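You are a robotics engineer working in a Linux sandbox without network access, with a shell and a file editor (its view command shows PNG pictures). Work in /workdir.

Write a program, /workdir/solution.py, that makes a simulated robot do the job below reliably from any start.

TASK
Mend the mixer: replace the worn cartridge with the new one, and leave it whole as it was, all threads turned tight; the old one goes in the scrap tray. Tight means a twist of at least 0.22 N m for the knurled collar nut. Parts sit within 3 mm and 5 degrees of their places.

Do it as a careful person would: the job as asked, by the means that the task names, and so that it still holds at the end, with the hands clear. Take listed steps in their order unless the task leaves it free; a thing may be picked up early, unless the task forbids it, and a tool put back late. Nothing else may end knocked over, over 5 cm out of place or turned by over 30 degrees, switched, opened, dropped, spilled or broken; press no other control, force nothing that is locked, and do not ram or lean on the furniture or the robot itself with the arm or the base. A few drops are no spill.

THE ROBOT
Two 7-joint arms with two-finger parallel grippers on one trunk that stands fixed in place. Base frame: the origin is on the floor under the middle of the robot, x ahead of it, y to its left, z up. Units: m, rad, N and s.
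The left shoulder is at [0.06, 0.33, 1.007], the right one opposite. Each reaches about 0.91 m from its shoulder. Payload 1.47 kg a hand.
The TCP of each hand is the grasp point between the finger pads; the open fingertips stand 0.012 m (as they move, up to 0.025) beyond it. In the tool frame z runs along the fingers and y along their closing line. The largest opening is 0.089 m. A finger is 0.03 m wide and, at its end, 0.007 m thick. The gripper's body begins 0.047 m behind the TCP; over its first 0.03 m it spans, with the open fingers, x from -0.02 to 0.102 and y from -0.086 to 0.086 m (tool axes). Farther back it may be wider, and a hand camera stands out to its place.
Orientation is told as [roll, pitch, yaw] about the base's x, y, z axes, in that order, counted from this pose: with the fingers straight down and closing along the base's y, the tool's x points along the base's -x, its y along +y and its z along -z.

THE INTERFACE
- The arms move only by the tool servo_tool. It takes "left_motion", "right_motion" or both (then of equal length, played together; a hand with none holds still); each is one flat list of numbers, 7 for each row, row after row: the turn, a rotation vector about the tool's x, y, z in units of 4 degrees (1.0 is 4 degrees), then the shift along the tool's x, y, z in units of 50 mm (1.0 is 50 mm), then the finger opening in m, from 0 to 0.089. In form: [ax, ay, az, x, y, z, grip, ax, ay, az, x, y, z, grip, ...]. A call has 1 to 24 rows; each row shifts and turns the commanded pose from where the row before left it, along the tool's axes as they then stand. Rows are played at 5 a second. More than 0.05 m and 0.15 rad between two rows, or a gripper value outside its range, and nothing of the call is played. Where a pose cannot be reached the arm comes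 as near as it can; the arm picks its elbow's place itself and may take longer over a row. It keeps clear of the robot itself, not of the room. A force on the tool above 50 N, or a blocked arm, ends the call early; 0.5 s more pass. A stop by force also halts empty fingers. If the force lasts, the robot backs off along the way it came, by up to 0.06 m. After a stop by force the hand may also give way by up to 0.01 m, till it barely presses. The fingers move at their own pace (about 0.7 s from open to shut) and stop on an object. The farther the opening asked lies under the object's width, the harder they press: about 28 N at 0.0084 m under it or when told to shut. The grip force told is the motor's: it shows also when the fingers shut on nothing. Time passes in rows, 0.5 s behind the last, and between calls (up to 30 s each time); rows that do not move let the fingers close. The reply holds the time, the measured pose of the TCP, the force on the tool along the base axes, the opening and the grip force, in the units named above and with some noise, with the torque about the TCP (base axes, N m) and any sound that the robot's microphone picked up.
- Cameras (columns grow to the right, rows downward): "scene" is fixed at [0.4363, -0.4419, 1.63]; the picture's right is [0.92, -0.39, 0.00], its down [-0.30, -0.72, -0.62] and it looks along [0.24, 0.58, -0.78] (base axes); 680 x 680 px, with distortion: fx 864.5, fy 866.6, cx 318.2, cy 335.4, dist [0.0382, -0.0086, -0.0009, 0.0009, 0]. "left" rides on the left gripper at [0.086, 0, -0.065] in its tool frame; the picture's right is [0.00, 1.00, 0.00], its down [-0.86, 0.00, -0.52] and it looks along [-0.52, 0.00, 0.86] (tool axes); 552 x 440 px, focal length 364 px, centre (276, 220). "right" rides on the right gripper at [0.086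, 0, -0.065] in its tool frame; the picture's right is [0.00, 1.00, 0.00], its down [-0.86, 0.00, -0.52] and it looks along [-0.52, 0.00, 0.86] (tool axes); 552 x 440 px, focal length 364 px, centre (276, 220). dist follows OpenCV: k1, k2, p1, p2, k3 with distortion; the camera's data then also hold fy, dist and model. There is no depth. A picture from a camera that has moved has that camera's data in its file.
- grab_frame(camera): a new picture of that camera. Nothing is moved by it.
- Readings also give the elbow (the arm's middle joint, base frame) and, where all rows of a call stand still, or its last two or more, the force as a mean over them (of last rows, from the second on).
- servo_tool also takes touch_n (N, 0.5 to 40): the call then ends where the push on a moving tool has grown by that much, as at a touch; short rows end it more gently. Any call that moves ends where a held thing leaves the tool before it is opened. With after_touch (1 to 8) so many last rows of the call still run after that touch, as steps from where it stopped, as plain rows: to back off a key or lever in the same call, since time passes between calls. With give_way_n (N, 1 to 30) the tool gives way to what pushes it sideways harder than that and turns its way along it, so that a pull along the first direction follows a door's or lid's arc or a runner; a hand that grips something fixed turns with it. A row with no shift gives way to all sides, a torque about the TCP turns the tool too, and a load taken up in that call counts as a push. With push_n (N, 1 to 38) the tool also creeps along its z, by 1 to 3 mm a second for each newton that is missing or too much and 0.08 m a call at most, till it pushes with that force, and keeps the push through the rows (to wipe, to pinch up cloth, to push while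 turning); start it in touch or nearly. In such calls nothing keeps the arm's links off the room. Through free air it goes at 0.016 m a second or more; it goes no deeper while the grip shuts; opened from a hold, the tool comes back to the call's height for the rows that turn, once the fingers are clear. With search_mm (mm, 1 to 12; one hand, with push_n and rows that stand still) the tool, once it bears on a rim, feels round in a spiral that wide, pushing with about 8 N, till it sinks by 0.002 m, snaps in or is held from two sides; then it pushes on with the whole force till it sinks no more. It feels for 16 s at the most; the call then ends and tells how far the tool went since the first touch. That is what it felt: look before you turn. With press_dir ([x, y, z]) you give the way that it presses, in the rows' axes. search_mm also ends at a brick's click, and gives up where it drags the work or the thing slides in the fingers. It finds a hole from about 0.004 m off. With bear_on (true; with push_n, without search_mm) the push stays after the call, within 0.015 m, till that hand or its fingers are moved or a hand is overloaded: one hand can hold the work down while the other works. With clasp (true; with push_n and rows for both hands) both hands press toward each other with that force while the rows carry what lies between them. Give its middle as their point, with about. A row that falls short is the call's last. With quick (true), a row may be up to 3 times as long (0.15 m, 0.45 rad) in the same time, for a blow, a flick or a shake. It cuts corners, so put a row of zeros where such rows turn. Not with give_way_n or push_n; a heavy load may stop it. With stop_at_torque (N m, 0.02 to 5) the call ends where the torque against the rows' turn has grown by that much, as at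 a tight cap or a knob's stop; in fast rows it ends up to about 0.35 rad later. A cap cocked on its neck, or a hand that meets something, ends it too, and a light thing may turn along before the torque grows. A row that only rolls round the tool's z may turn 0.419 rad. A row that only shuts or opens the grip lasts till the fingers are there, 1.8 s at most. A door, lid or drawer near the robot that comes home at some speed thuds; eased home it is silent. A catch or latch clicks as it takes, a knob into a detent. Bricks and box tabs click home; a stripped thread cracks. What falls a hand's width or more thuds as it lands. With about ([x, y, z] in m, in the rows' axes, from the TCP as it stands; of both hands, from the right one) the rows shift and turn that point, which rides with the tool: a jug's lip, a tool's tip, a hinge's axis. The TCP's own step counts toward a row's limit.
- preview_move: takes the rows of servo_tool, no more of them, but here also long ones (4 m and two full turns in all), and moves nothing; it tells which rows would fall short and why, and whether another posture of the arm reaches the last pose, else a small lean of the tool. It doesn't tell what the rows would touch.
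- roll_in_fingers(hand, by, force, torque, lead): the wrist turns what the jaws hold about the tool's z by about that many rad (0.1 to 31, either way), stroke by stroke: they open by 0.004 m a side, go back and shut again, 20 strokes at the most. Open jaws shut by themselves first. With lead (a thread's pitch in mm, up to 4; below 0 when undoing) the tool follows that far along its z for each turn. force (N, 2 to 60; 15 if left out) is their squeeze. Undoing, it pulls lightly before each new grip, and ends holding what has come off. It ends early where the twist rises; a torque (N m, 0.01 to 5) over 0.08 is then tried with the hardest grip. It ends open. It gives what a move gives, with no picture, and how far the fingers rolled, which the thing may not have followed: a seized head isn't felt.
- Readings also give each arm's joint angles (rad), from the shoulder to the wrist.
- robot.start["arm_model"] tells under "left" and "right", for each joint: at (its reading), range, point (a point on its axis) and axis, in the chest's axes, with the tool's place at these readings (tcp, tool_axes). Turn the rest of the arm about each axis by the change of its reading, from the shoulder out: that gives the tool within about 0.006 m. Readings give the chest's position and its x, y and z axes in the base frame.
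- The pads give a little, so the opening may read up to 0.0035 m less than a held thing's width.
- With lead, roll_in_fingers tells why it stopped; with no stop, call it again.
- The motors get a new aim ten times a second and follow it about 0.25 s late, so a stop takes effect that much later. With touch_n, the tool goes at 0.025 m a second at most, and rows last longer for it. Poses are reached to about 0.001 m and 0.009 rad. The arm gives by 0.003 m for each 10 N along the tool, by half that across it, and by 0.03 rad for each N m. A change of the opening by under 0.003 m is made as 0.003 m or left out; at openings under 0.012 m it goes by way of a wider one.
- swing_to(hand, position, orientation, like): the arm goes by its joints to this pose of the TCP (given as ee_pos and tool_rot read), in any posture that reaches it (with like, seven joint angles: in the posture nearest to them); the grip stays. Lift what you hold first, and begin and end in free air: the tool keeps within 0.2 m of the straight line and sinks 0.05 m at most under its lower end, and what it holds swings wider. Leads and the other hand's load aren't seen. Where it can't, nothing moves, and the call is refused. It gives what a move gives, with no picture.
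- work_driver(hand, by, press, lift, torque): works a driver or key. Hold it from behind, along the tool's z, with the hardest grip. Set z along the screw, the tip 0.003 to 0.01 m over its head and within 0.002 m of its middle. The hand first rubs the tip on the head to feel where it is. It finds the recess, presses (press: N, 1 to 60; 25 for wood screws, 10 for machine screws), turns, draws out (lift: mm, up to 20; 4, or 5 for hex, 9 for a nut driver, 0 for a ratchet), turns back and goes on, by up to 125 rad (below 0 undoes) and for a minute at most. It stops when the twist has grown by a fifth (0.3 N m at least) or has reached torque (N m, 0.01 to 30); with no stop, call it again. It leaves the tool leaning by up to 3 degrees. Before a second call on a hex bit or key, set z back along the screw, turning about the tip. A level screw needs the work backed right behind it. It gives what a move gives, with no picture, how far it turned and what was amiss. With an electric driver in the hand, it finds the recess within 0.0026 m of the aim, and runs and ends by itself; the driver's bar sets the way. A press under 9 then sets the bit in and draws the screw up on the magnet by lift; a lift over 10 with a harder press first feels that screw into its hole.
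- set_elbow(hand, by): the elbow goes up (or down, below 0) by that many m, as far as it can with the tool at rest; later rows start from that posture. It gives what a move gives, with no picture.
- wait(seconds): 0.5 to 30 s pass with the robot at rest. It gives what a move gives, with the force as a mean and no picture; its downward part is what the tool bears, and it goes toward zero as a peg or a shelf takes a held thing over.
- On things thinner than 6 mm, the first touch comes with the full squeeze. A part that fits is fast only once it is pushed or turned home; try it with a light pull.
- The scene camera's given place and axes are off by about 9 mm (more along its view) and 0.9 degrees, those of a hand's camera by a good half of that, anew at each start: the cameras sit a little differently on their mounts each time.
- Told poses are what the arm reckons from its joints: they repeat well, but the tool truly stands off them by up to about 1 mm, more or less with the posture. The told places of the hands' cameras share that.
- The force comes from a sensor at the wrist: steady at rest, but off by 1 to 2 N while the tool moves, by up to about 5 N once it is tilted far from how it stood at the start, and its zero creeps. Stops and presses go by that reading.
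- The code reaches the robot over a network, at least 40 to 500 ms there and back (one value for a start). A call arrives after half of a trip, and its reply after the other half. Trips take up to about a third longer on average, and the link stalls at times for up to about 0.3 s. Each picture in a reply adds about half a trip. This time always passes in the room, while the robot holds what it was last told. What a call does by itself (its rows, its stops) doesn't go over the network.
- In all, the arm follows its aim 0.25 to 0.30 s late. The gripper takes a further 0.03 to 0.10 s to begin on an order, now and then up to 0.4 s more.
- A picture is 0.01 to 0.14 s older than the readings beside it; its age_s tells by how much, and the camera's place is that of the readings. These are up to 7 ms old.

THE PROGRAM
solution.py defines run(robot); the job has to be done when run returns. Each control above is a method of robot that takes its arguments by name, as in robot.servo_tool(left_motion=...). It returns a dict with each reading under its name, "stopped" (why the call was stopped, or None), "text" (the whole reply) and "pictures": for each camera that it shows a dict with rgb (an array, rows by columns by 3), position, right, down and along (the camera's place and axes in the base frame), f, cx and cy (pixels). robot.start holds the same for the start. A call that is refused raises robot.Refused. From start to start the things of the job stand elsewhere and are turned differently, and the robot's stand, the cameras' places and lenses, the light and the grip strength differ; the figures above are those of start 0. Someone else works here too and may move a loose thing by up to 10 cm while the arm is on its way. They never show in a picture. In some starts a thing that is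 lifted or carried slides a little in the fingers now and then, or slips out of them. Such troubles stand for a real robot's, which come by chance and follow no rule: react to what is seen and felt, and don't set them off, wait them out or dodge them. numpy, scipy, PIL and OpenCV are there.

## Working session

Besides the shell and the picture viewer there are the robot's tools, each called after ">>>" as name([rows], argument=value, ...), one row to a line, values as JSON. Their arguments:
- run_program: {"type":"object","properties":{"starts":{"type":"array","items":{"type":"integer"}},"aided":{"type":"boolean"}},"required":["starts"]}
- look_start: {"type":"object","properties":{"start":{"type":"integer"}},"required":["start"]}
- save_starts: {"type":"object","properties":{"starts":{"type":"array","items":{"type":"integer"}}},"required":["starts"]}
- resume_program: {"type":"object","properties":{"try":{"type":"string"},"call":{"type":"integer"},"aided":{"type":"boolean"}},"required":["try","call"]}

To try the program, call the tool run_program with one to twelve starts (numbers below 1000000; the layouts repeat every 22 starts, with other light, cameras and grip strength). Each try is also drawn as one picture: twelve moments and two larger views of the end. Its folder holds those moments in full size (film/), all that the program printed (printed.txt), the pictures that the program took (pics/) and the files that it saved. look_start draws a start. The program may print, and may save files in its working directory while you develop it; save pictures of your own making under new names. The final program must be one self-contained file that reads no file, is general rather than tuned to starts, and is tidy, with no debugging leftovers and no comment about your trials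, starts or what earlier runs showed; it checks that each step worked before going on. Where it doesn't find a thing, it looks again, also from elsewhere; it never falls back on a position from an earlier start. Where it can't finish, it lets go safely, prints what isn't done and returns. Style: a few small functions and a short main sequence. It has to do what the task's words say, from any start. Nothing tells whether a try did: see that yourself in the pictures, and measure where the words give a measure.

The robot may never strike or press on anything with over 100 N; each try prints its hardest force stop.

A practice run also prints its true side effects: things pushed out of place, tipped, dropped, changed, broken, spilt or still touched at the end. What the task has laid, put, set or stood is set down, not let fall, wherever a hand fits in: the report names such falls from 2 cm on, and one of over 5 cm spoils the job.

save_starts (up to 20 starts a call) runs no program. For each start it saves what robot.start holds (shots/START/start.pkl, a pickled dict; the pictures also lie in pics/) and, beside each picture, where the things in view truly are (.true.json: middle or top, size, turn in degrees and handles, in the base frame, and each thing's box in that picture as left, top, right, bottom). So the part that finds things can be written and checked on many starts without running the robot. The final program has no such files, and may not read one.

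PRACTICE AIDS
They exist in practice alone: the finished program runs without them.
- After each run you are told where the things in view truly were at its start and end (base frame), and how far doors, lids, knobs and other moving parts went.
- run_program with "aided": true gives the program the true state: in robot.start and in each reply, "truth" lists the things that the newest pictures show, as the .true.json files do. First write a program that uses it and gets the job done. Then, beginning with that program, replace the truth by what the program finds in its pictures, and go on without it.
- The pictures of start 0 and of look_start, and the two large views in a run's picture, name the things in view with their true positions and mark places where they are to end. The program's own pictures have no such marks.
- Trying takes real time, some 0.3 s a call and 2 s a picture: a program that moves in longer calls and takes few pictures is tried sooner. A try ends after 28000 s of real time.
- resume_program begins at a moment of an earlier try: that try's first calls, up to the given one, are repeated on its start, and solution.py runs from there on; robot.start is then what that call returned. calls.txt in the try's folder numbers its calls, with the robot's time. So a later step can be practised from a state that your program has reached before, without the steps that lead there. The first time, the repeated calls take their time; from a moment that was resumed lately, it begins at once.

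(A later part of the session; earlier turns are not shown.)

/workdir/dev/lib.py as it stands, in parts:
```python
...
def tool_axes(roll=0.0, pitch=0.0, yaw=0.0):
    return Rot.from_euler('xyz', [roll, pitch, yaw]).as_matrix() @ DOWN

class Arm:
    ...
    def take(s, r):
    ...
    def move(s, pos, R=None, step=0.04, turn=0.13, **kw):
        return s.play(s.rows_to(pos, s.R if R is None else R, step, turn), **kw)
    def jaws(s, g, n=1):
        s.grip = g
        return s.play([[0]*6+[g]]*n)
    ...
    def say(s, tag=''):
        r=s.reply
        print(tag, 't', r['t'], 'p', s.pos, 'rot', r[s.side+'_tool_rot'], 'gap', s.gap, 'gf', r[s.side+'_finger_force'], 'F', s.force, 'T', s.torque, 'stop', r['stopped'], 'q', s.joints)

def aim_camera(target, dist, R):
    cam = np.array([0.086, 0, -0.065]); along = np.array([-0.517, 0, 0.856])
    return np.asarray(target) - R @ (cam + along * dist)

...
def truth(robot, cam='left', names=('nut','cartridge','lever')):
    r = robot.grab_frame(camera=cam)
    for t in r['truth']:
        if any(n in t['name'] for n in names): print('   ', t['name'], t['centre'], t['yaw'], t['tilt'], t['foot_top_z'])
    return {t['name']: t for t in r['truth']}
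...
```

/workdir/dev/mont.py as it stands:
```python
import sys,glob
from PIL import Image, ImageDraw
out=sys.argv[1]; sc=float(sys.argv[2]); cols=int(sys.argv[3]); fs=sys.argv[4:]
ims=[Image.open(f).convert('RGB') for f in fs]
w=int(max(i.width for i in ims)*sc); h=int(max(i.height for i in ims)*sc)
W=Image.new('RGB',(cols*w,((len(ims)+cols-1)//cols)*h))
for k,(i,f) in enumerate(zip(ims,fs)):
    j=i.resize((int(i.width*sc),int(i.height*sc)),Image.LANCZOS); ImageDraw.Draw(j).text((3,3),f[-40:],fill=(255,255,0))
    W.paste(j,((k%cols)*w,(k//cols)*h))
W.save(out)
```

>>> resume_program(try="005_start0", call=69, aided=true)

```text
start 0: the program ran to its end; ended at 540 s after 42 calls; force stops 0; side effects: tap worn is still touched; picture: runs/006_start0/film.png
truly, at the start (base frame, m): new cartridge middle [0.575, 0.206, 0.777], turned -23.0 degrees; knurled collar nut middle [0.68, 0.12, 0.884], turned -90.0 degrees; tap lever middle [0.644, 0.12, 0.921], turned -90.0 degrees; scrap tray inside top [0.755, -0.112, 0.756], turned -90.0 degrees
truly, at the end (base frame, m): new cartridge middle [0.572, 0.198, 0.776], turned -26.0 degrees; knurled collar nut middle [0.571, 0.001, 0.752], turned 19.0 degrees; tap lever middle [0.543, 0.271, 0.762], turned -90.0 degrees; worn cartridge middle [0.501, 0.099, 1.008], turned -89.0 degrees; scrap tray inside top [0.756, -0.112, 0.756], turned -90.0 degrees; mixer tap middle [0.68, 0.076, 0.819], turned -89.0 degrees; tap kit board middle [0.715, 0.12, 0.751], turned -90.0 degrees; scrap tray middle [0.756, -0.112, 0.766], turned -90.0 degrees
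[0.852, 0.926]
shut t 522.9 p [0.6787 0.1201 0.9315] rot [-0.003, 0.002, -3.14] gap 0.0092 gf 28.2 F [-0.3  0.2  0.1] T [-0.01 -0.03  0.02] stop None q [ 0.265  0.691  0.101  1.166 -0.072  1.288  0.365]
    new cartridge [0.572, 0.198, 0.776] -26.0 15 [0.736, 0.816]
    knurled collar nut [0.571, 0.001, 0.752] 19.0 0 [0.74, 0.764]
    tap lever [0.543, 0.271, 0.762] -90.0 0 [0.74, 0.784]
    worn cartridge [0.679, 0.12, 0.889] -89.0 0 [0.852, 0.926]
pull t 525.1 p [0.6788 0.1201 0.9332] rot [-0.003, 0.002, -3.14] gap 0.0092 gf 28.5 F [ 0.   0.1 -0.4] T [0.01 0.01 0.  ] stop None q [ 0.265  0.691  0.101  1.161 -0.072  1.292  0.365]
pull t 526.6 p [0.6788 0.1201 0.935 ] rot [-0.003, 0.002, -3.14] gap 0.0092 gf 27.1 F [ 0.   0.1 -0.7] T [0.   0.   0.01] stop None q [ 0.265  0.689  0.101  1.157 -0.072  1.297  0.365]
pull t 528.2 p [0.6787 0.1199 0.9366] rot [-0.003, 0.002, -3.14] gap 0.0092 gf 28.2 F [ 0.   0.2 -0.6] T [0.   0.02 0.01] stop None q [ 0.265  0.689  0.101  1.152 -0.072  1.302  0.365]
pull t 529.7 p [0.6787 0.12   0.9394] rot [-0.003, 0.002, -3.14] gap 0.0092 gf 27.5 F [-0.2  0.1 -0.5] T [ 0.   -0.01  0.01] stop None q [ 0.265  0.689  0.101  1.147 -0.07   1.309  0.365]
pull t 531.3 p [0.6787 0.1201 0.9413] rot [-0.003, 0.002, -3.14] gap 0.0092 gf 28.0 F [-0.3  0.2 -0.5] T [-0.02 -0.04  0.  ] stop None q [ 0.265  0.688  0.101  1.141 -0.07   1.314  0.365]
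 t 534.5 p [0.6802 0.1203 0.9946] rot [0.005, -0.002, 3.135] gap 0.0092 gf 27.4 F [-0.1  0.1 -0.4] T [0.01 0.   0.  ] stop None q [ 0.269  0.71   0.105  0.953 -0.063  1.482  0.347]
    new cartridge [0.572, 0.198, 0.776] -26.0 15 [0.736, 0.816]
    knurled collar nut [0.571, 0.001, 0.752] 19.0 0 [0.74, 0.764]
    tap lever [0.543, 0.271, 0.762] -90.0 0 [0.74, 0.784]
    worn cartridge [0.681, 0.12, 0.953] -90.0 1 [0.916, 0.99]
 t 538.4 p [0.4997 0.0993 1.0495] rot [-0.005, -0.002, -3.14] gap 0.0092 gf 27.0 F [ 0.   0.1 -1. ] T [0.01 0.01 0.02] stop None q [ 0.323  0.061  0.168  1.731 -0.014  1.353  0.497]
    new cartridge [0.572, 0.198, 0.776] -26.0 15 [0.736, 0.816]
    knurled collar nut [0.571, 0.001, 0.752] 19.0 0 [0.74, 0.764]
    tap lever [0.543, 0.271, 0.762] -90.0 0 [0.74, 0.784]
    worn cartridge [0.5, 0.099, 1.008] -89.0 0 [0.971, 1.045]
    new cartridge [0.572, 0.198, 0.776] -26.0 15 [0.736, 0.816]
    knurled collar nut [0.571, 0.001, 0.752] 19.0 0 [0.74, 0.764]
    tap lever [0.543, 0.271, 0.762] -90.0 0 [0.74, 0.784]
    worn cartridge [0.501, 0.099, 1.008] -89.0 0 [0.971, 1.045]
```

```bash
cd /workdir; d=$(ls -d runs/* | tail -1); grep -v "^left_\|^right_\|new cart\|lever" $d/printed.txt | sed 's/stopped in row.*got/TOUCH/' | cut -c1-260 | head -70; cat $d/calls.txt | tail -3; python3 dev/mont.py /tmp/m.png 1.2 3 $(ls $d/pics/*.png | tail -n 5)
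```

```text
['stopped', 'text', 't', 'left_ee_pos', 'left_tool_rot', 'left_ft_force', 'left_ft_torque', 'left_finger_gap', 'left_finger_force', 'left_joint angles', 'left_elbow', 'right_ee_pos', 'right_tool_rot', 'right_ft_force', 'right_ft_torque', 'right_finger_gap', 'r
 t 465.2 p [0.5585 0.2203 1.0008] rot [-0.005, -0.002, -0.014] gap 0.0699 gf 0.1 F [-0.2  0.3  0.2] T [-0.01 -0.02  0.01] stop None q [ 1.246  1.342 -2.011  1.696  1.272  1.965  2.567]
ik [-0.12  0.14 -0.06  1.92  0.01  1.08 -0.19] 0.0
 t 469.6 p [0.5598 0.4195 0.9497] rot [0.0, 0.002, -3.138] gap 0.0699 gf 0.0 F [-0.2 -0.1  0. ] T [ 0.02 -0.03  0.  ] stop None q [-0.058  0.141 -0.126  1.923  0.019  1.077 -0.188]
touch 0.089 t 477.8 p [0.5603 0.4499 0.7521] rot [0.0, -0.002, 3.137] gap 0.0888 gf 0.1 F [0.1 0.  0.5] T [0.02 0.   0.02] stop TOUCH q [-0.178  0.492 -0.058  2.061  0.047  0.592 -0.274]
touch 0.070 t 483.8 p [0.5597 0.4498 0.7586] rot [0.0, 0.004, -3.14] gap 0.0699 gf 0.0 F [-0.1  0.4  0.8] T [-0.03  0.01  0.01] stop TOUCH q [-0.176  0.473 -0.059  2.07   0.049  0.597 -0.267]
touch 0.050 t 489.3 p [0.5603 0.4504 0.7629] rot [0.001, -0.005, -3.14] gap 0.0499 gf 0.0 F [-0.2 -0.1  0.7] T [ 0.01 -0.01  0.01] stop TOUCH q [-0.176  0.468 -0.061  2.059  0.049  0.621 -0.267]
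touch 0.035 t 495.5 p [0.56   0.4508 0.7644] rot [0.0, 0.004, -3.14] gap 0.0347 gf 0.0 F [-0.1  0.1  0.4] T [-0.01  0.02  0.02] stop TOUCH q [-0.178  0.459 -0.061  2.068  0.047  0.611 -0.269]
touch 0.024 t 500.7 p [0.5601 0.4497 0.7651] rot [0.0, 0.002, -3.14] gap 0.0239 gf 0.0 F [-0.2  0.1  0.7] T [0.   0.02 0.02] stop TOUCH q [-0.176  0.459 -0.059  2.068  0.047  0.613 -0.265]
touch 0.009 t 506.0 p [0.56   0.4504 0.7649] rot [-0.003, -0.003, -3.14] gap 0.008 gf 0.1 F [-0.3  0.   0.7] T [0.01 0.   0.01] stop TOUCH q [-0.173  0.463 -0.063  2.063  0.042  0.621 -0.26 ]
touch 0.000 t 511.2 p [0.5596 0.4498 0.7642] rot [0.0, 0.004, 3.135] gap 0.0 gf 22.8 F [-0.1  0.2  0.2] T [-0.02 -0.01  0.01] stop TOUCH q [-0.178  0.459 -0.058  2.072  0.047  0.607 -0.276]
 t 518.0 p [0.6797 0.1202 0.9789] rot [-0.003, 0.002, -3.14] gap 0.04 gf 0.1 F [-0.3  0.1 -0.1] T [-0.01 -0.02  0.01] stop None q [ 0.269  0.696  0.103  1.021 -0.072  1.426  0.361]
 t 520.7 p [0.6787 0.1201 0.9316] rot [-0.003, 0.002, -3.14] gap 0.04 gf 0.0 F [-0.2  0.   0. ] T [ 0.   -0.03  0.01] stop None q [ 0.265  0.691  0.101  1.166 -0.072  1.288  0.365]
    knurled collar nut [0.571, 0.001, 0.752] 19.0 0 [0.74, 0.764]
    worn cartridge [0.679, 0.12, 0.889] -89.0 0 [0.852, 0.926]
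shut t 522.9 p [0.6787 0.1201 0.9315] rot [-0.003, 0.002, -3.14] gap 0.0092 gf 28.2 F [-0.3  0.2  0.1] T [-0.01 -0.03  0.02] stop None q [ 0.265  0.691  0.101  1.166 -0.072  1.288  0.365]
    knurled collar nut [0.571, 0.001, 0.752] 19.0 0 [0.74, 0.764]
    worn cartridge [0.679, 0.12, 0.889] -89.0 0 [0.852, 0.926]
pull t 525.1 p [0.6788 0.1201 0.9332] rot [-0.003, 0.002, -3.14] gap 0.0092 gf 28.5 F [ 0.   0.1 -0.4] T [0.01 0.01 0.  ] stop None q [ 0.265  0.691  0.101  1.161 -0.072  1.292  0.365]
pull t 526.6 p [0.6788 0.1201 0.935 ] rot [-0.003, 0.002, -3.14] gap 0.0092 gf 27.1 F [ 0.   0.1 -0.7] T [0.   0.   0.01] stop None q [ 0.265  0.689  0.101  1.157 -0.072  1.297  0.365]
pull t 528.2 p [0.6787 0.1199 0.9366] rot [-0.003, 0.002, -3.14] gap 0.0092 gf 28.2 F [ 0.   0.2 -0.6] T [0.   0.02 0.01] stop None q [ 0.265  0.689  0.101  1.152 -0.072  1.302  0.365]
pull t 529.7 p [0.6787 0.12   0.9394] rot [-0.003, 0.002, -3.14] gap 0.0092 gf 27.5 F [-0.2  0.1 -0.5] T [ 0.   -0.01  0.01] stop None q [ 0.265  0.689  0.101  1.147 -0.07   1.309  0.365]
pull t 531.3 p [0.6787 0.1201 0.9413] rot [-0.003, 0.002, -3.14] gap 0.0092 gf 28.0 F [-0.3  0.2 -0.5] T [-0.02 -0.04  0.  ] stop None q [ 0.265  0.688  0.101  1.141 -0.07   1.314  0.365]
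 t 534.5 p [0.6802 0.1203 0.9946] rot [0.005, -0.002, 3.135] gap 0.0092 gf 27.4 F [-0.1  0.1 -0.4] T [0.01 0.   0.  ] stop None q [ 0.269  0.71   0.105  0.953 -0.063  1.482  0.347]
    knurled collar nut [0.571, 0.001, 0.752] 19.0 0 [0.74, 0.764]
    worn cartridge [0.681, 0.12, 0.953] -90.0 1 [0.916, 0.99]
 t 538.4 p [0.4997 0.0993 1.0495] rot [-0.005, -0.002, -3.14] gap 0.0092 gf 27.0 F [ 0.   0.1 -1. ] T [0.01 0.01 0.02] stop None q [ 0.323  0.061  0.168  1.731 -0.014  1.353  0.497]
    knurled collar nut [0.571, 0.001, 0.752] 19.0 0 [0.74, 0.764]
    worn cartridge [0.5, 0.099, 1.008] -89.0 0 [0.971, 1.045]
    knurled collar nut [0.571, 0.001, 0.752] 19.0 0 [0.74, 0.764]
    worn cartridge [0.501, 0.099, 1.008] -89.0 0 [0.971, 1.045]
109 538.4 s servo_tool
110 538.8 s grab_frame
111 539.4 s grab_frame
```

View /tmp/m.png

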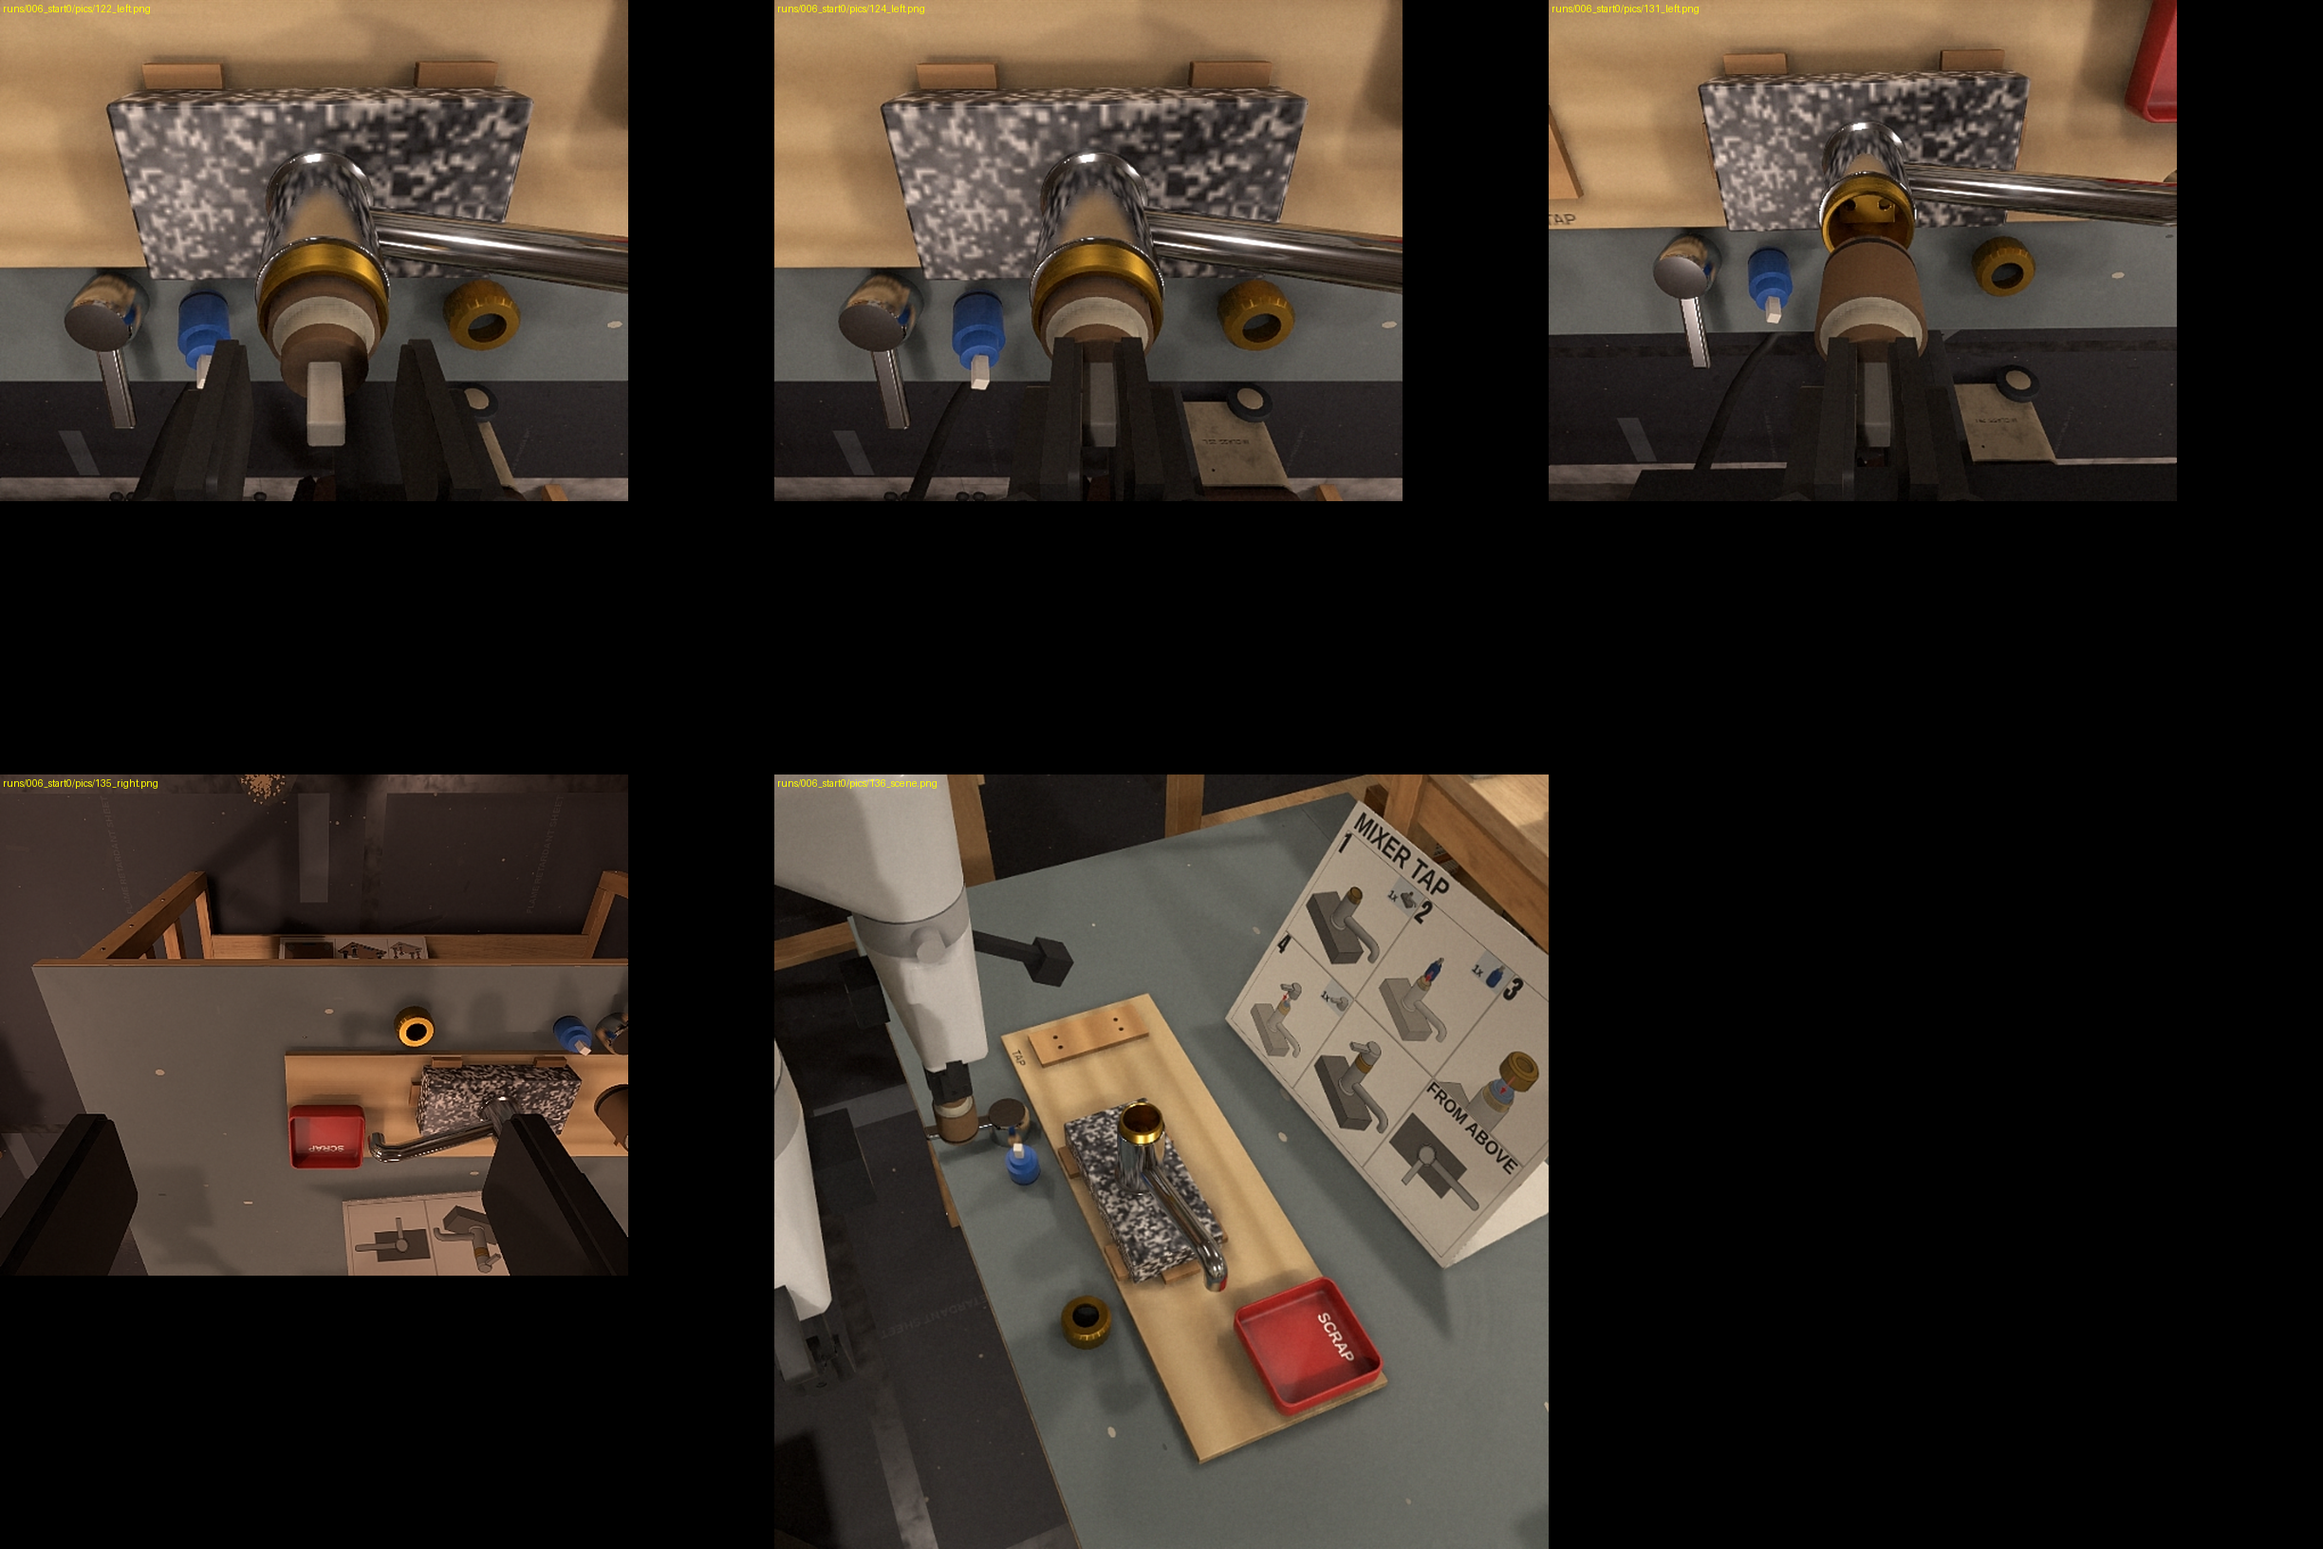

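```bash
cd /workdir && cat > dev/e5.py <<'E'
def run(robot):
    L = Arm(robot, 'left'); Rr = Arm(robot,'right')
    L.grip=0
    R=tool_axes(0,0,np.pi)
    RL=Rot.from_euler('x',-1.5).as_matrix()@R
    L.move([0.45,0.1,1.0],RL); L.say()
    tip=L.pos+L.R[:,2]*0.075
    RR=tool_axes(0,-0.6,np.pi/2)
    Rr.move(aim_camera(tip,0.17,RR)+[0,-0.03,0.05],RR); Rr.say()
    Rr.move(aim_camera(tip,0.16,RR),RR); Rr.say()
    truth(robot,'right')
    L.move(L.pos,L.R@Rot.from_euler('z',np.pi/2).as_matrix()); truth(robot,'right')
    L.move([0.45,0.12,1.05],R); L.say()
    Rr.move([0.35,-0.25,1.1],tool_axes())
    L.move([0.56,0.45,1.0],R); L.move([0.56,0.45,0.84],R); L.move([0.56,0.45,0.80],R,step=0.002,touch_n=2); L.say()
    L.jaws(0.05); truth(robot); L.move([0.56,0.45,1.0],R); L.jaws(0.089)
    R2=tool_axes(0,0.543,np.pi)
    L.move(aim_camera([0.68,0.12,0.886],0.14,R2)+[0,0,0.04],R2)
    L.move(aim_camera([0.68,0.12,0.886],0.13,R2),R2); L.say(); truth(robot)
    L.move([0.68,0.12,0.98],R)
    L.move([0.72,0.34,0.95],R)
    L.move(aim_camera([0.71,0.35,0.762],0.17,R2),R2); L.say(); truth(robot)
    L.move([0.68,0.3,0.98],R)
E
cat dev/lib.py dev/e5.py > solution.py
```

```text
(no output)
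```

>>> resume_program(try="006_start0", call=111, aided=true)

```text
start 0: the program ran to its end; ended at 590 s after 23 calls; force stops 0; side effects: none; picture: runs/007_start0/film.png
truly, at the start (base frame, m): new cartridge middle [0.575, 0.206, 0.777], turned -23.0 degrees; knurled collar nut middle [0.68, 0.12, 0.884], turned -90.0 degrees; tap lever middle [0.644, 0.12, 0.921], turned -90.0 degrees; scrap tray inside top [0.755, -0.112, 0.756], turned -90.0 degrees
truly, at the end (base frame, m): new cartridge middle [0.572, 0.198, 0.776], turned -26.0 degrees; knurled collar nut middle [0.571, 0.001, 0.752], turned 19.0 degrees; tap lever middle [0.543, 0.271, 0.762], turned -90.0 degrees; worn cartridge middle [0.551, 0.506, 0.758], turned -172.0 degrees; scrap tray inside top [0.756, -0.112, 0.756], turned -90.0 degrees; mixer tap middle [0.68, 0.076, 0.819], turned -89.0 degrees; tap kit board middle [0.715, 0.12, 0.751], turned -90.0 degrees; tap leaflet middle [1.009, 0.139, 0.873], turned -83.0 degrees
594  1.112 ] rot [0.047, -0.558, 1.423] gap 0.0888 gf 0.0 F [-0.5  0.3  0.2] T [-0.07 -0.04 -0.04] stop None q [ 2.918 -1.888 -0.401  1.932 -1.536  2.201 -3.058]
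 t 549.4 p [ 0.4441 -0.0573  1.1104] rot [0.048, -0.558, 1.423] gap 0.0888 gf 0.1 F [-0.5 -0.1  0.3] T [-0.03 -0.05 -0.04] stop None q [ 2.943 -1.902 -0.382  1.936 -1.555  2.22  -3.058]
    new cartridge [0.572, 0.198, 0.776] -26.0 15 [0.736, 0.816]
    knurled collar nut [0.571, 0.001, 0.752] 19.0 0 [0.74, 0.764]
    tap lever [0.543, 0.271, 0.762] -90.0 0 [0.74, 0.784]
    worn cartridge [0.45, 0.058, 0.997] -82.0 86 [0.976, 1.017]
    new cartridge [0.572, 0.198, 0.776] -26.0 15 [0.736, 0.816]
    knurled collar nut [0.571, 0.001, 0.752] 19.0 0 [0.74, 0.764]
    tap lever [0.543, 0.271, 0.762] -90.0 0 [0.74, 0.784]
    worn cartridge [0.451, 0.058, 0.995] -180.0 86 [0.975, 1.016]
 t 558.5 p [0.4492 0.1196 1.0504] rot [-0.002, 0.002, 3.138] gap 0.0087 gf 27.9 F [ 0.   0.1 -0.6] T [ 0.    0.01 -0.01] stop None q [-0.243 -0.166  0.682  1.937  0.106  1.333  0.403]
 t 568.7 p [0.5605 0.4497 0.8346] rot [0.0, -0.002, -3.141] gap 0.0 gf 22.7 F [-0.2  0.1  0.1] T [ 0.   -0.01  0.01] stop stopped in row 5 (left hand): the force on the tool changed by as much as was asked; the commanded pose now lies on the row's line, as far along as the tool got q [-0.459  0.328  0.237  2.033 -0.108  0.792 -0.159]
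    new cartridge [0.572, 0.198, 0.776] -26.0 15 [0.736, 0.816]
    knurled collar nut [0.571, 0.001, 0.752] 19.0 0 [0.74, 0.764]
    tap lever [0.543, 0.271, 0.762] -90.0 0 [0.74, 0.784]
    worn cartridge [0.551, 0.506, 0.758] -172.0 90 [0.737, 0.778]
 t 578.7 p [0.6401 0.1189 0.9164] rot [0.002, 0.544, -3.14] gap 0.0888 gf 0.0 F [ 0.1  0.6 -0.5] T [-0.05 -0.02 -0.02] stop None q [ 0.051  0.298  0.33   2.012 -0.717  0.415  0.942]
    new cartridge [0.572, 0.198, 0.776] -26.0 15 [0.736, 0.816]
    knurled collar nut [0.571, 0.001, 0.752] 19.0 0 [0.74, 0.764]
    tap lever [0.543, 0.271, 0.762] -90.0 0 [0.74, 0.784]
    worn cartridge [0.551, 0.506, 0.758] -172.0 90 [0.737, 0.778]
 t 586.6 p [0.6702 0.3506 0.8318] rot [0.002, 0.545, -3.14] gap 0.0888 gf 0.0 F [ 0.2  0.7 -0.2] T [-0.05  0.01 -0.03] stop None q [-0.333  0.45   0.239  2.119 -0.55   0.052  0.398]
    new cartridge [0.572, 0.198, 0.776] -26.0 15 [0.736, 0.816]
    knurled collar nut [0.571, 0.001, 0.752] 19.0 0 [0.74, 0.764]
    tap lever [0.543, 0.271, 0.762] -90.0 0 [0.74, 0.784]
    worn cartridge [0.551, 0.506, 0.758] -172.0 90 [0.737, 0.778]
```

```bash
cd /workdir; d=$(ls -d runs/* | tail -1); grep -v "^left_\|^right_\|new cart\|lever" $d/printed.txt | sed 's/stopped in row.*got/TOUCH/' | cut -c1-260 | head -70; cat $d/calls.txt | tail -3; python3 dev/mont.py /tmp/m.png 1.5 2 $(ls $d/pics/*.png | tail -n 5)
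```

```text
 t 543.1 p [0.4499 0.0997 0.9998] rot [1.499, -0.004, -3.136] gap 0.0092 gf 27.7 F [ 0.1 -2.4 -0.1] T [ 0.13 -0.02  0.  ] stop None q [ 0.161  0.054 -0.197  2.417  1.51   1.541 -0.897]
 t 547.5 p [ 0.444  -0.0594  1.112 ] rot [0.047, -0.558, 1.423] gap 0.0888 gf 0.0 F [-0.5  0.3  0.2] T [-0.07 -0.04 -0.04] stop None q [ 2.918 -1.888 -0.401  1.932 -1.536  2.201 -3.058]
 t 549.4 p [ 0.4441 -0.0573  1.1104] rot [0.048, -0.558, 1.423] gap 0.0888 gf 0.1 F [-0.5 -0.1  0.3] T [-0.03 -0.05 -0.04] stop None q [ 2.943 -1.902 -0.382  1.936 -1.555  2.22  -3.058]
    knurled collar nut [0.571, 0.001, 0.752] 19.0 0 [0.74, 0.764]
    worn cartridge [0.45, 0.058, 0.997] -82.0 86 [0.976, 1.017]
    knurled collar nut [0.571, 0.001, 0.752] 19.0 0 [0.74, 0.764]
    worn cartridge [0.451, 0.058, 0.995] -180.0 86 [0.975, 1.016]
 t 558.5 p [0.4492 0.1196 1.0504] rot [-0.002, 0.002, 3.138] gap 0.0087 gf 27.9 F [ 0.   0.1 -0.6] T [ 0.    0.01 -0.01] stop None q [-0.243 -0.166  0.682  1.937  0.106  1.333  0.403]
 t 568.7 p [0.5605 0.4497 0.8346] rot [0.0, -0.002, -3.141] gap 0.0 gf 22.7 F [-0.2  0.1  0.1] T [ 0.   -0.01  0.01] stop TOUCH q [-0.459  0.328  0.237  2.033 -0.108  0.792 -0.159]
    knurled collar nut [0.571, 0.001, 0.752] 19.0 0 [0.74, 0.764]
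    worn cartridge [0.551, 0.506, 0.758] -172.0 90 [0.737, 0.778]
 t 578.7 p [0.6401 0.1189 0.9164] rot [0.002, 0.544, -3.14] gap 0.0888 gf 0.0 F [ 0.1  0.6 -0.5] T [-0.05 -0.02 -0.02] stop None q [ 0.051  0.298  0.33   2.012 -0.717  0.415  0.942]
    knurled collar nut [0.571, 0.001, 0.752] 19.0 0 [0.74, 0.764]
    worn cartridge [0.551, 0.506, 0.758] -172.0 90 [0.737, 0.778]
 t 586.6 p [0.6702 0.3506 0.8318] rot [0.002, 0.545, -3.14] gap 0.0888 gf 0.0 F [ 0.2  0.7 -0.2] T [-0.05  0.01 -0.03] stop None q [-0.333  0.45   0.239  2.119 -0.55   0.052  0.398]
    knurled collar nut [0.571, 0.001, 0.752] 19.0 0 [0.74, 0.764]
    worn cartridge [0.551, 0.506, 0.758] -172.0 90 [0.737, 0.778]
132 586.6 s servo_tool
133 587.0 s grab_frame
134 590.1 s servo_tool
```

View /tmp/m.png

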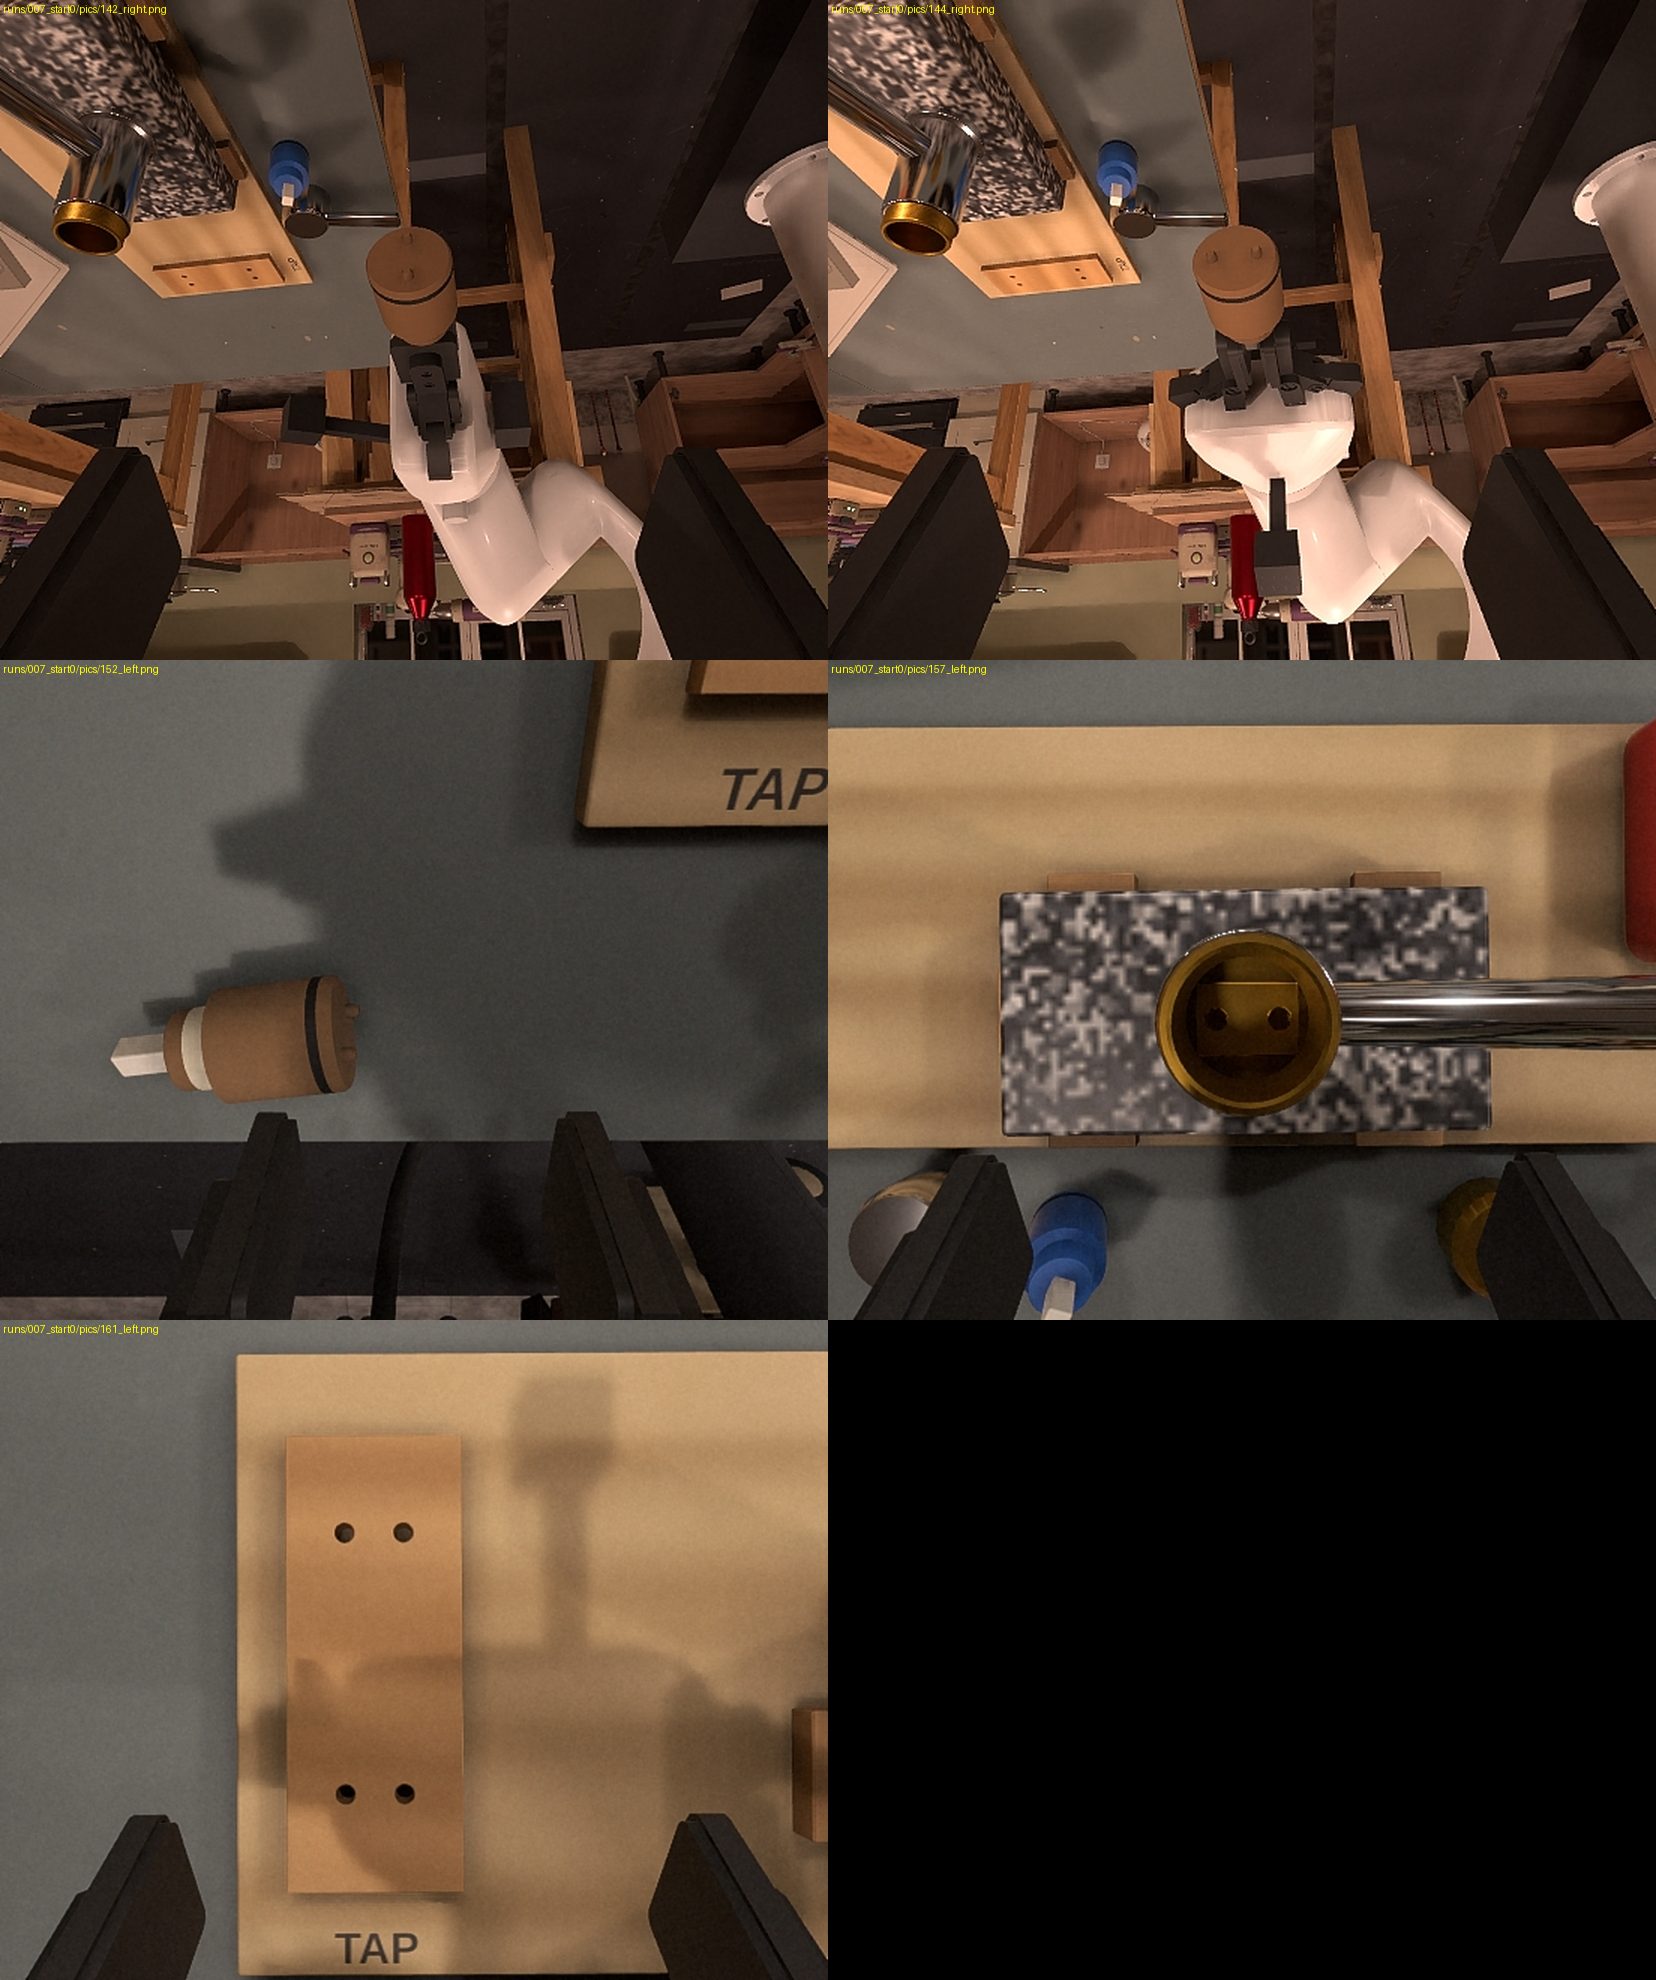

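View /workdir/runs/007_start0/film.png

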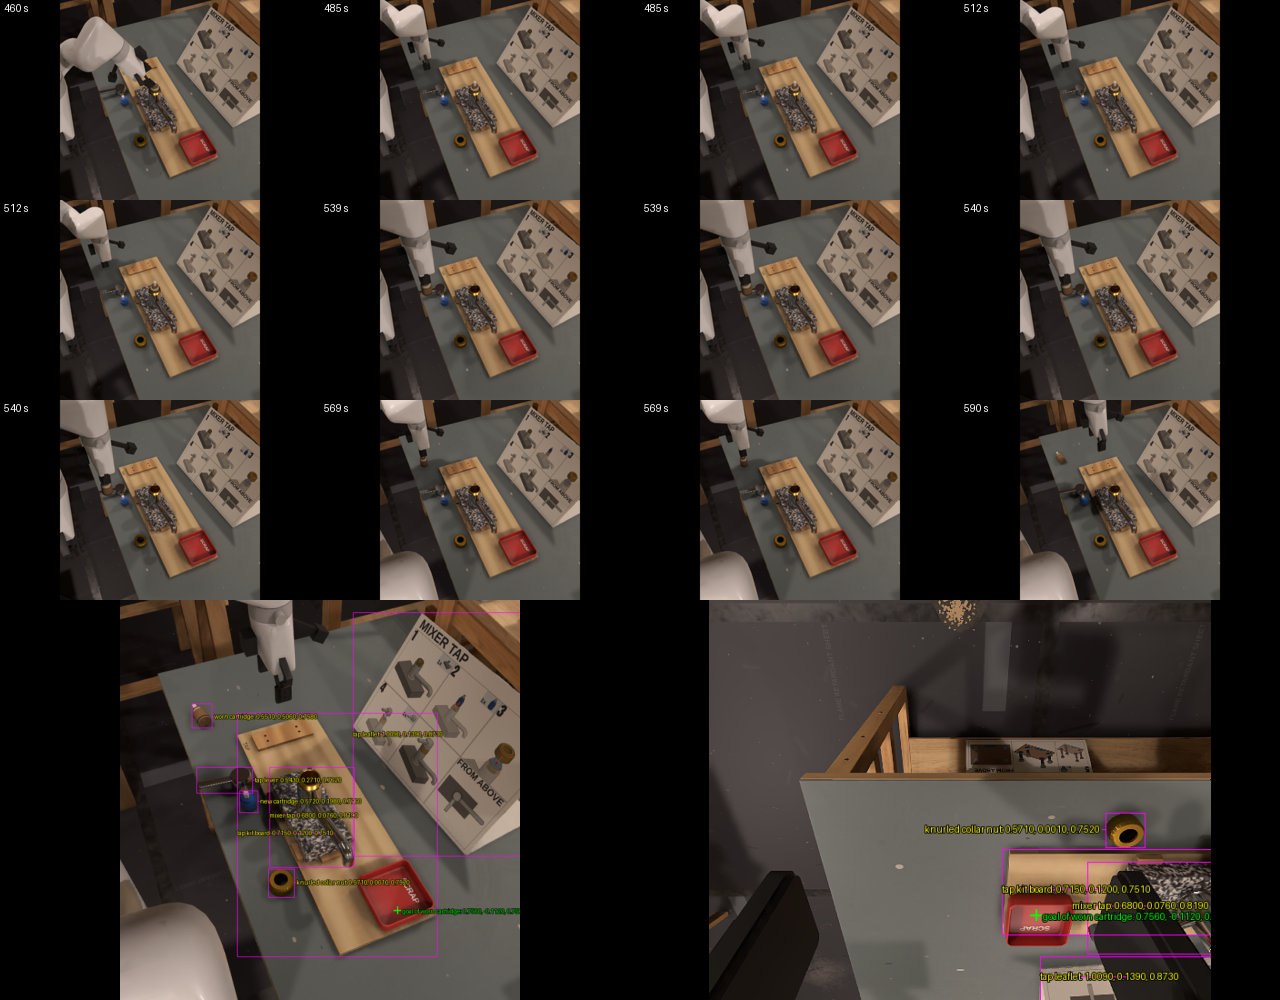

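```bash
cd /workdir; tail -24 runs/007_start0/calls.txt; ls runs/007_start0/film
```

```text
111 539.6 s grab_frame
112 543.1 s servo_tool
113 547.5 s servo_tool
114 549.4 s servo_tool
115 549.8 s grab_frame
116 553.5 s servo_tool
117 554.0 s grab_frame
118 558.5 s servo_tool
119 561.9 s servo_tool
120 564.9 s servo_tool
121 566.7 s servo_tool
122 568.7 s servo_tool
123 570.3 s servo_tool
124 570.7 s grab_frame
125 572.9 s servo_tool
126 574.4 s servo_tool
127 577.2 s servo_tool
128 578.7 s servo_tool
129 579.1 s grab_frame
130 581.5 s servo_tool
131 584.4 s servo_tool
132 586.6 s servo_tool
133 587.0 s grab_frame
134 590.1 s servo_tool
00_460s.png
01_485s.png
02_485s.png
03_512s.png
04_512s.png
05_539s.png
06_539s.png
07_540s.png
08_540s.png
09_569s.png
10_569s.png
11_590s.png
```

```bash
cd /workdir && cat > dev/e6.py <<'E'
def run(robot):
    L = Arm(robot, 'left'); Rr = Arm(robot,'right')
    L.grip=0
    R=tool_axes(0,0,np.pi)
    def rel(tag):
        r=robot.grab_frame(camera='left')
        for t in r['truth']:
            if 'worn' in t['name']: print(tag, L.reply['t'], (L.R.T@(np.array(t['centre'])-L.pos)).round(4), t['yaw'], t['tilt'], L.gap, L.reply['left_finger_force'], L.force)
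    rel('start')
    L.move([0.45,0.12,1.05],R); rel('up')
    L.take(robot.wait(seconds=5)); rel('wait')
    Rr.move([0.35,-0.25,1.1],tool_axes()); rel('r')
    L.move([0.56,0.45,1.0],R); rel('a'); L.move([0.56,0.45,0.9],R); rel('b'); L.move([0.56,0.45,0.84],R); rel('c')
    L.move([0.56,0.45,0.80],R,step=0.002,touch_n=2); L.say(); rel('d')
E
cat dev/lib.py dev/e6.py > solution.py
```

```text
(no output)
```

>>> resume_program(try="007_start0", call=117, aided=true)

```text
start 0: the program ran to its end; ended at 584 s after 15 calls; force stops 0; side effects: tap worn is still touched; picture: runs/008_start0/film.png
truly, at the start (base frame, m): new cartridge middle [0.575, 0.206, 0.777], turned -23.0 degrees; knurled collar nut middle [0.68, 0.12, 0.884], turned -90.0 degrees; tap lever middle [0.644, 0.12, 0.921], turned -90.0 degrees; scrap tray inside top [0.755, -0.112, 0.756], turned -90.0 degrees
truly, at the end (base frame, m): new cartridge middle [0.572, 0.198, 0.776], turned -26.0 degrees; knurled collar nut middle [0.571, 0.001, 0.752], turned 19.0 degrees; tap lever middle [0.543, 0.271, 0.762], turned -90.0 degrees; worn cartridge middle [0.559, 0.45, 0.777], turned -90.0 degrees; scrap tray inside top [0.756, -0.112, 0.756], turned -90.0 degrees; mixer tap middle [0.68, 0.076, 0.819], turned -89.0 degrees; tap kit board middle [0.715, 0.12, 0.751], turned -90.0 degrees
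start 554.0 [-0.0014 -0.0011  0.042 ] -180.0 86 0.0092 27.8 [ 0.  -2.4 -0.2]
up 559.0 [0.0001 0.0002 0.0425] -90.0 1 0.0092 27.6 [ 0.1  0.  -0.5]
wait 565.6 [-0.0003 -0.0001  0.0425] -90.0 0 0.0092 28.1 [ 0.   0.1 -0.4]
r 565.6 [-0.0003 -0.0001  0.0425] -90.0 0 0.0092 28.1 [ 0.   0.1 -0.4]
a 573.8 [-0.0003 -0.0009  0.0424] -90.0 0 0.0087 27.7 [-0.1  0.1 -0.6]
b 576.7 [-0.0004 -0.0001  0.0424] -90.0 0 0.0087 27.8 [ 0.   0.2 -0.3]
c 578.7 [-0.001   0.0001  0.0423] -90.0 0 0.0087 27.8 [ 0.1  0.2 -0.5]
 t 582.9 p [0.5601 0.4501 0.8195] rot [0.002, -0.005, 3.135] gap 0.0087 gf 28.3 F [-0.1  0.2  0.4] T [0.   0.   0.01] stop stopped in row 13 (left hand): the force on the tool changed by as much as was asked; the commanded pose now lies on the row's line, as far along as the tool got q [-0.51   0.363  0.288  2.042 -0.147  0.761 -0.14 ]
d 582.9 [-0.0009  0.      0.0425] -90.0 0 0.0087 28.3 [-0.1  0.2  0.4]
```

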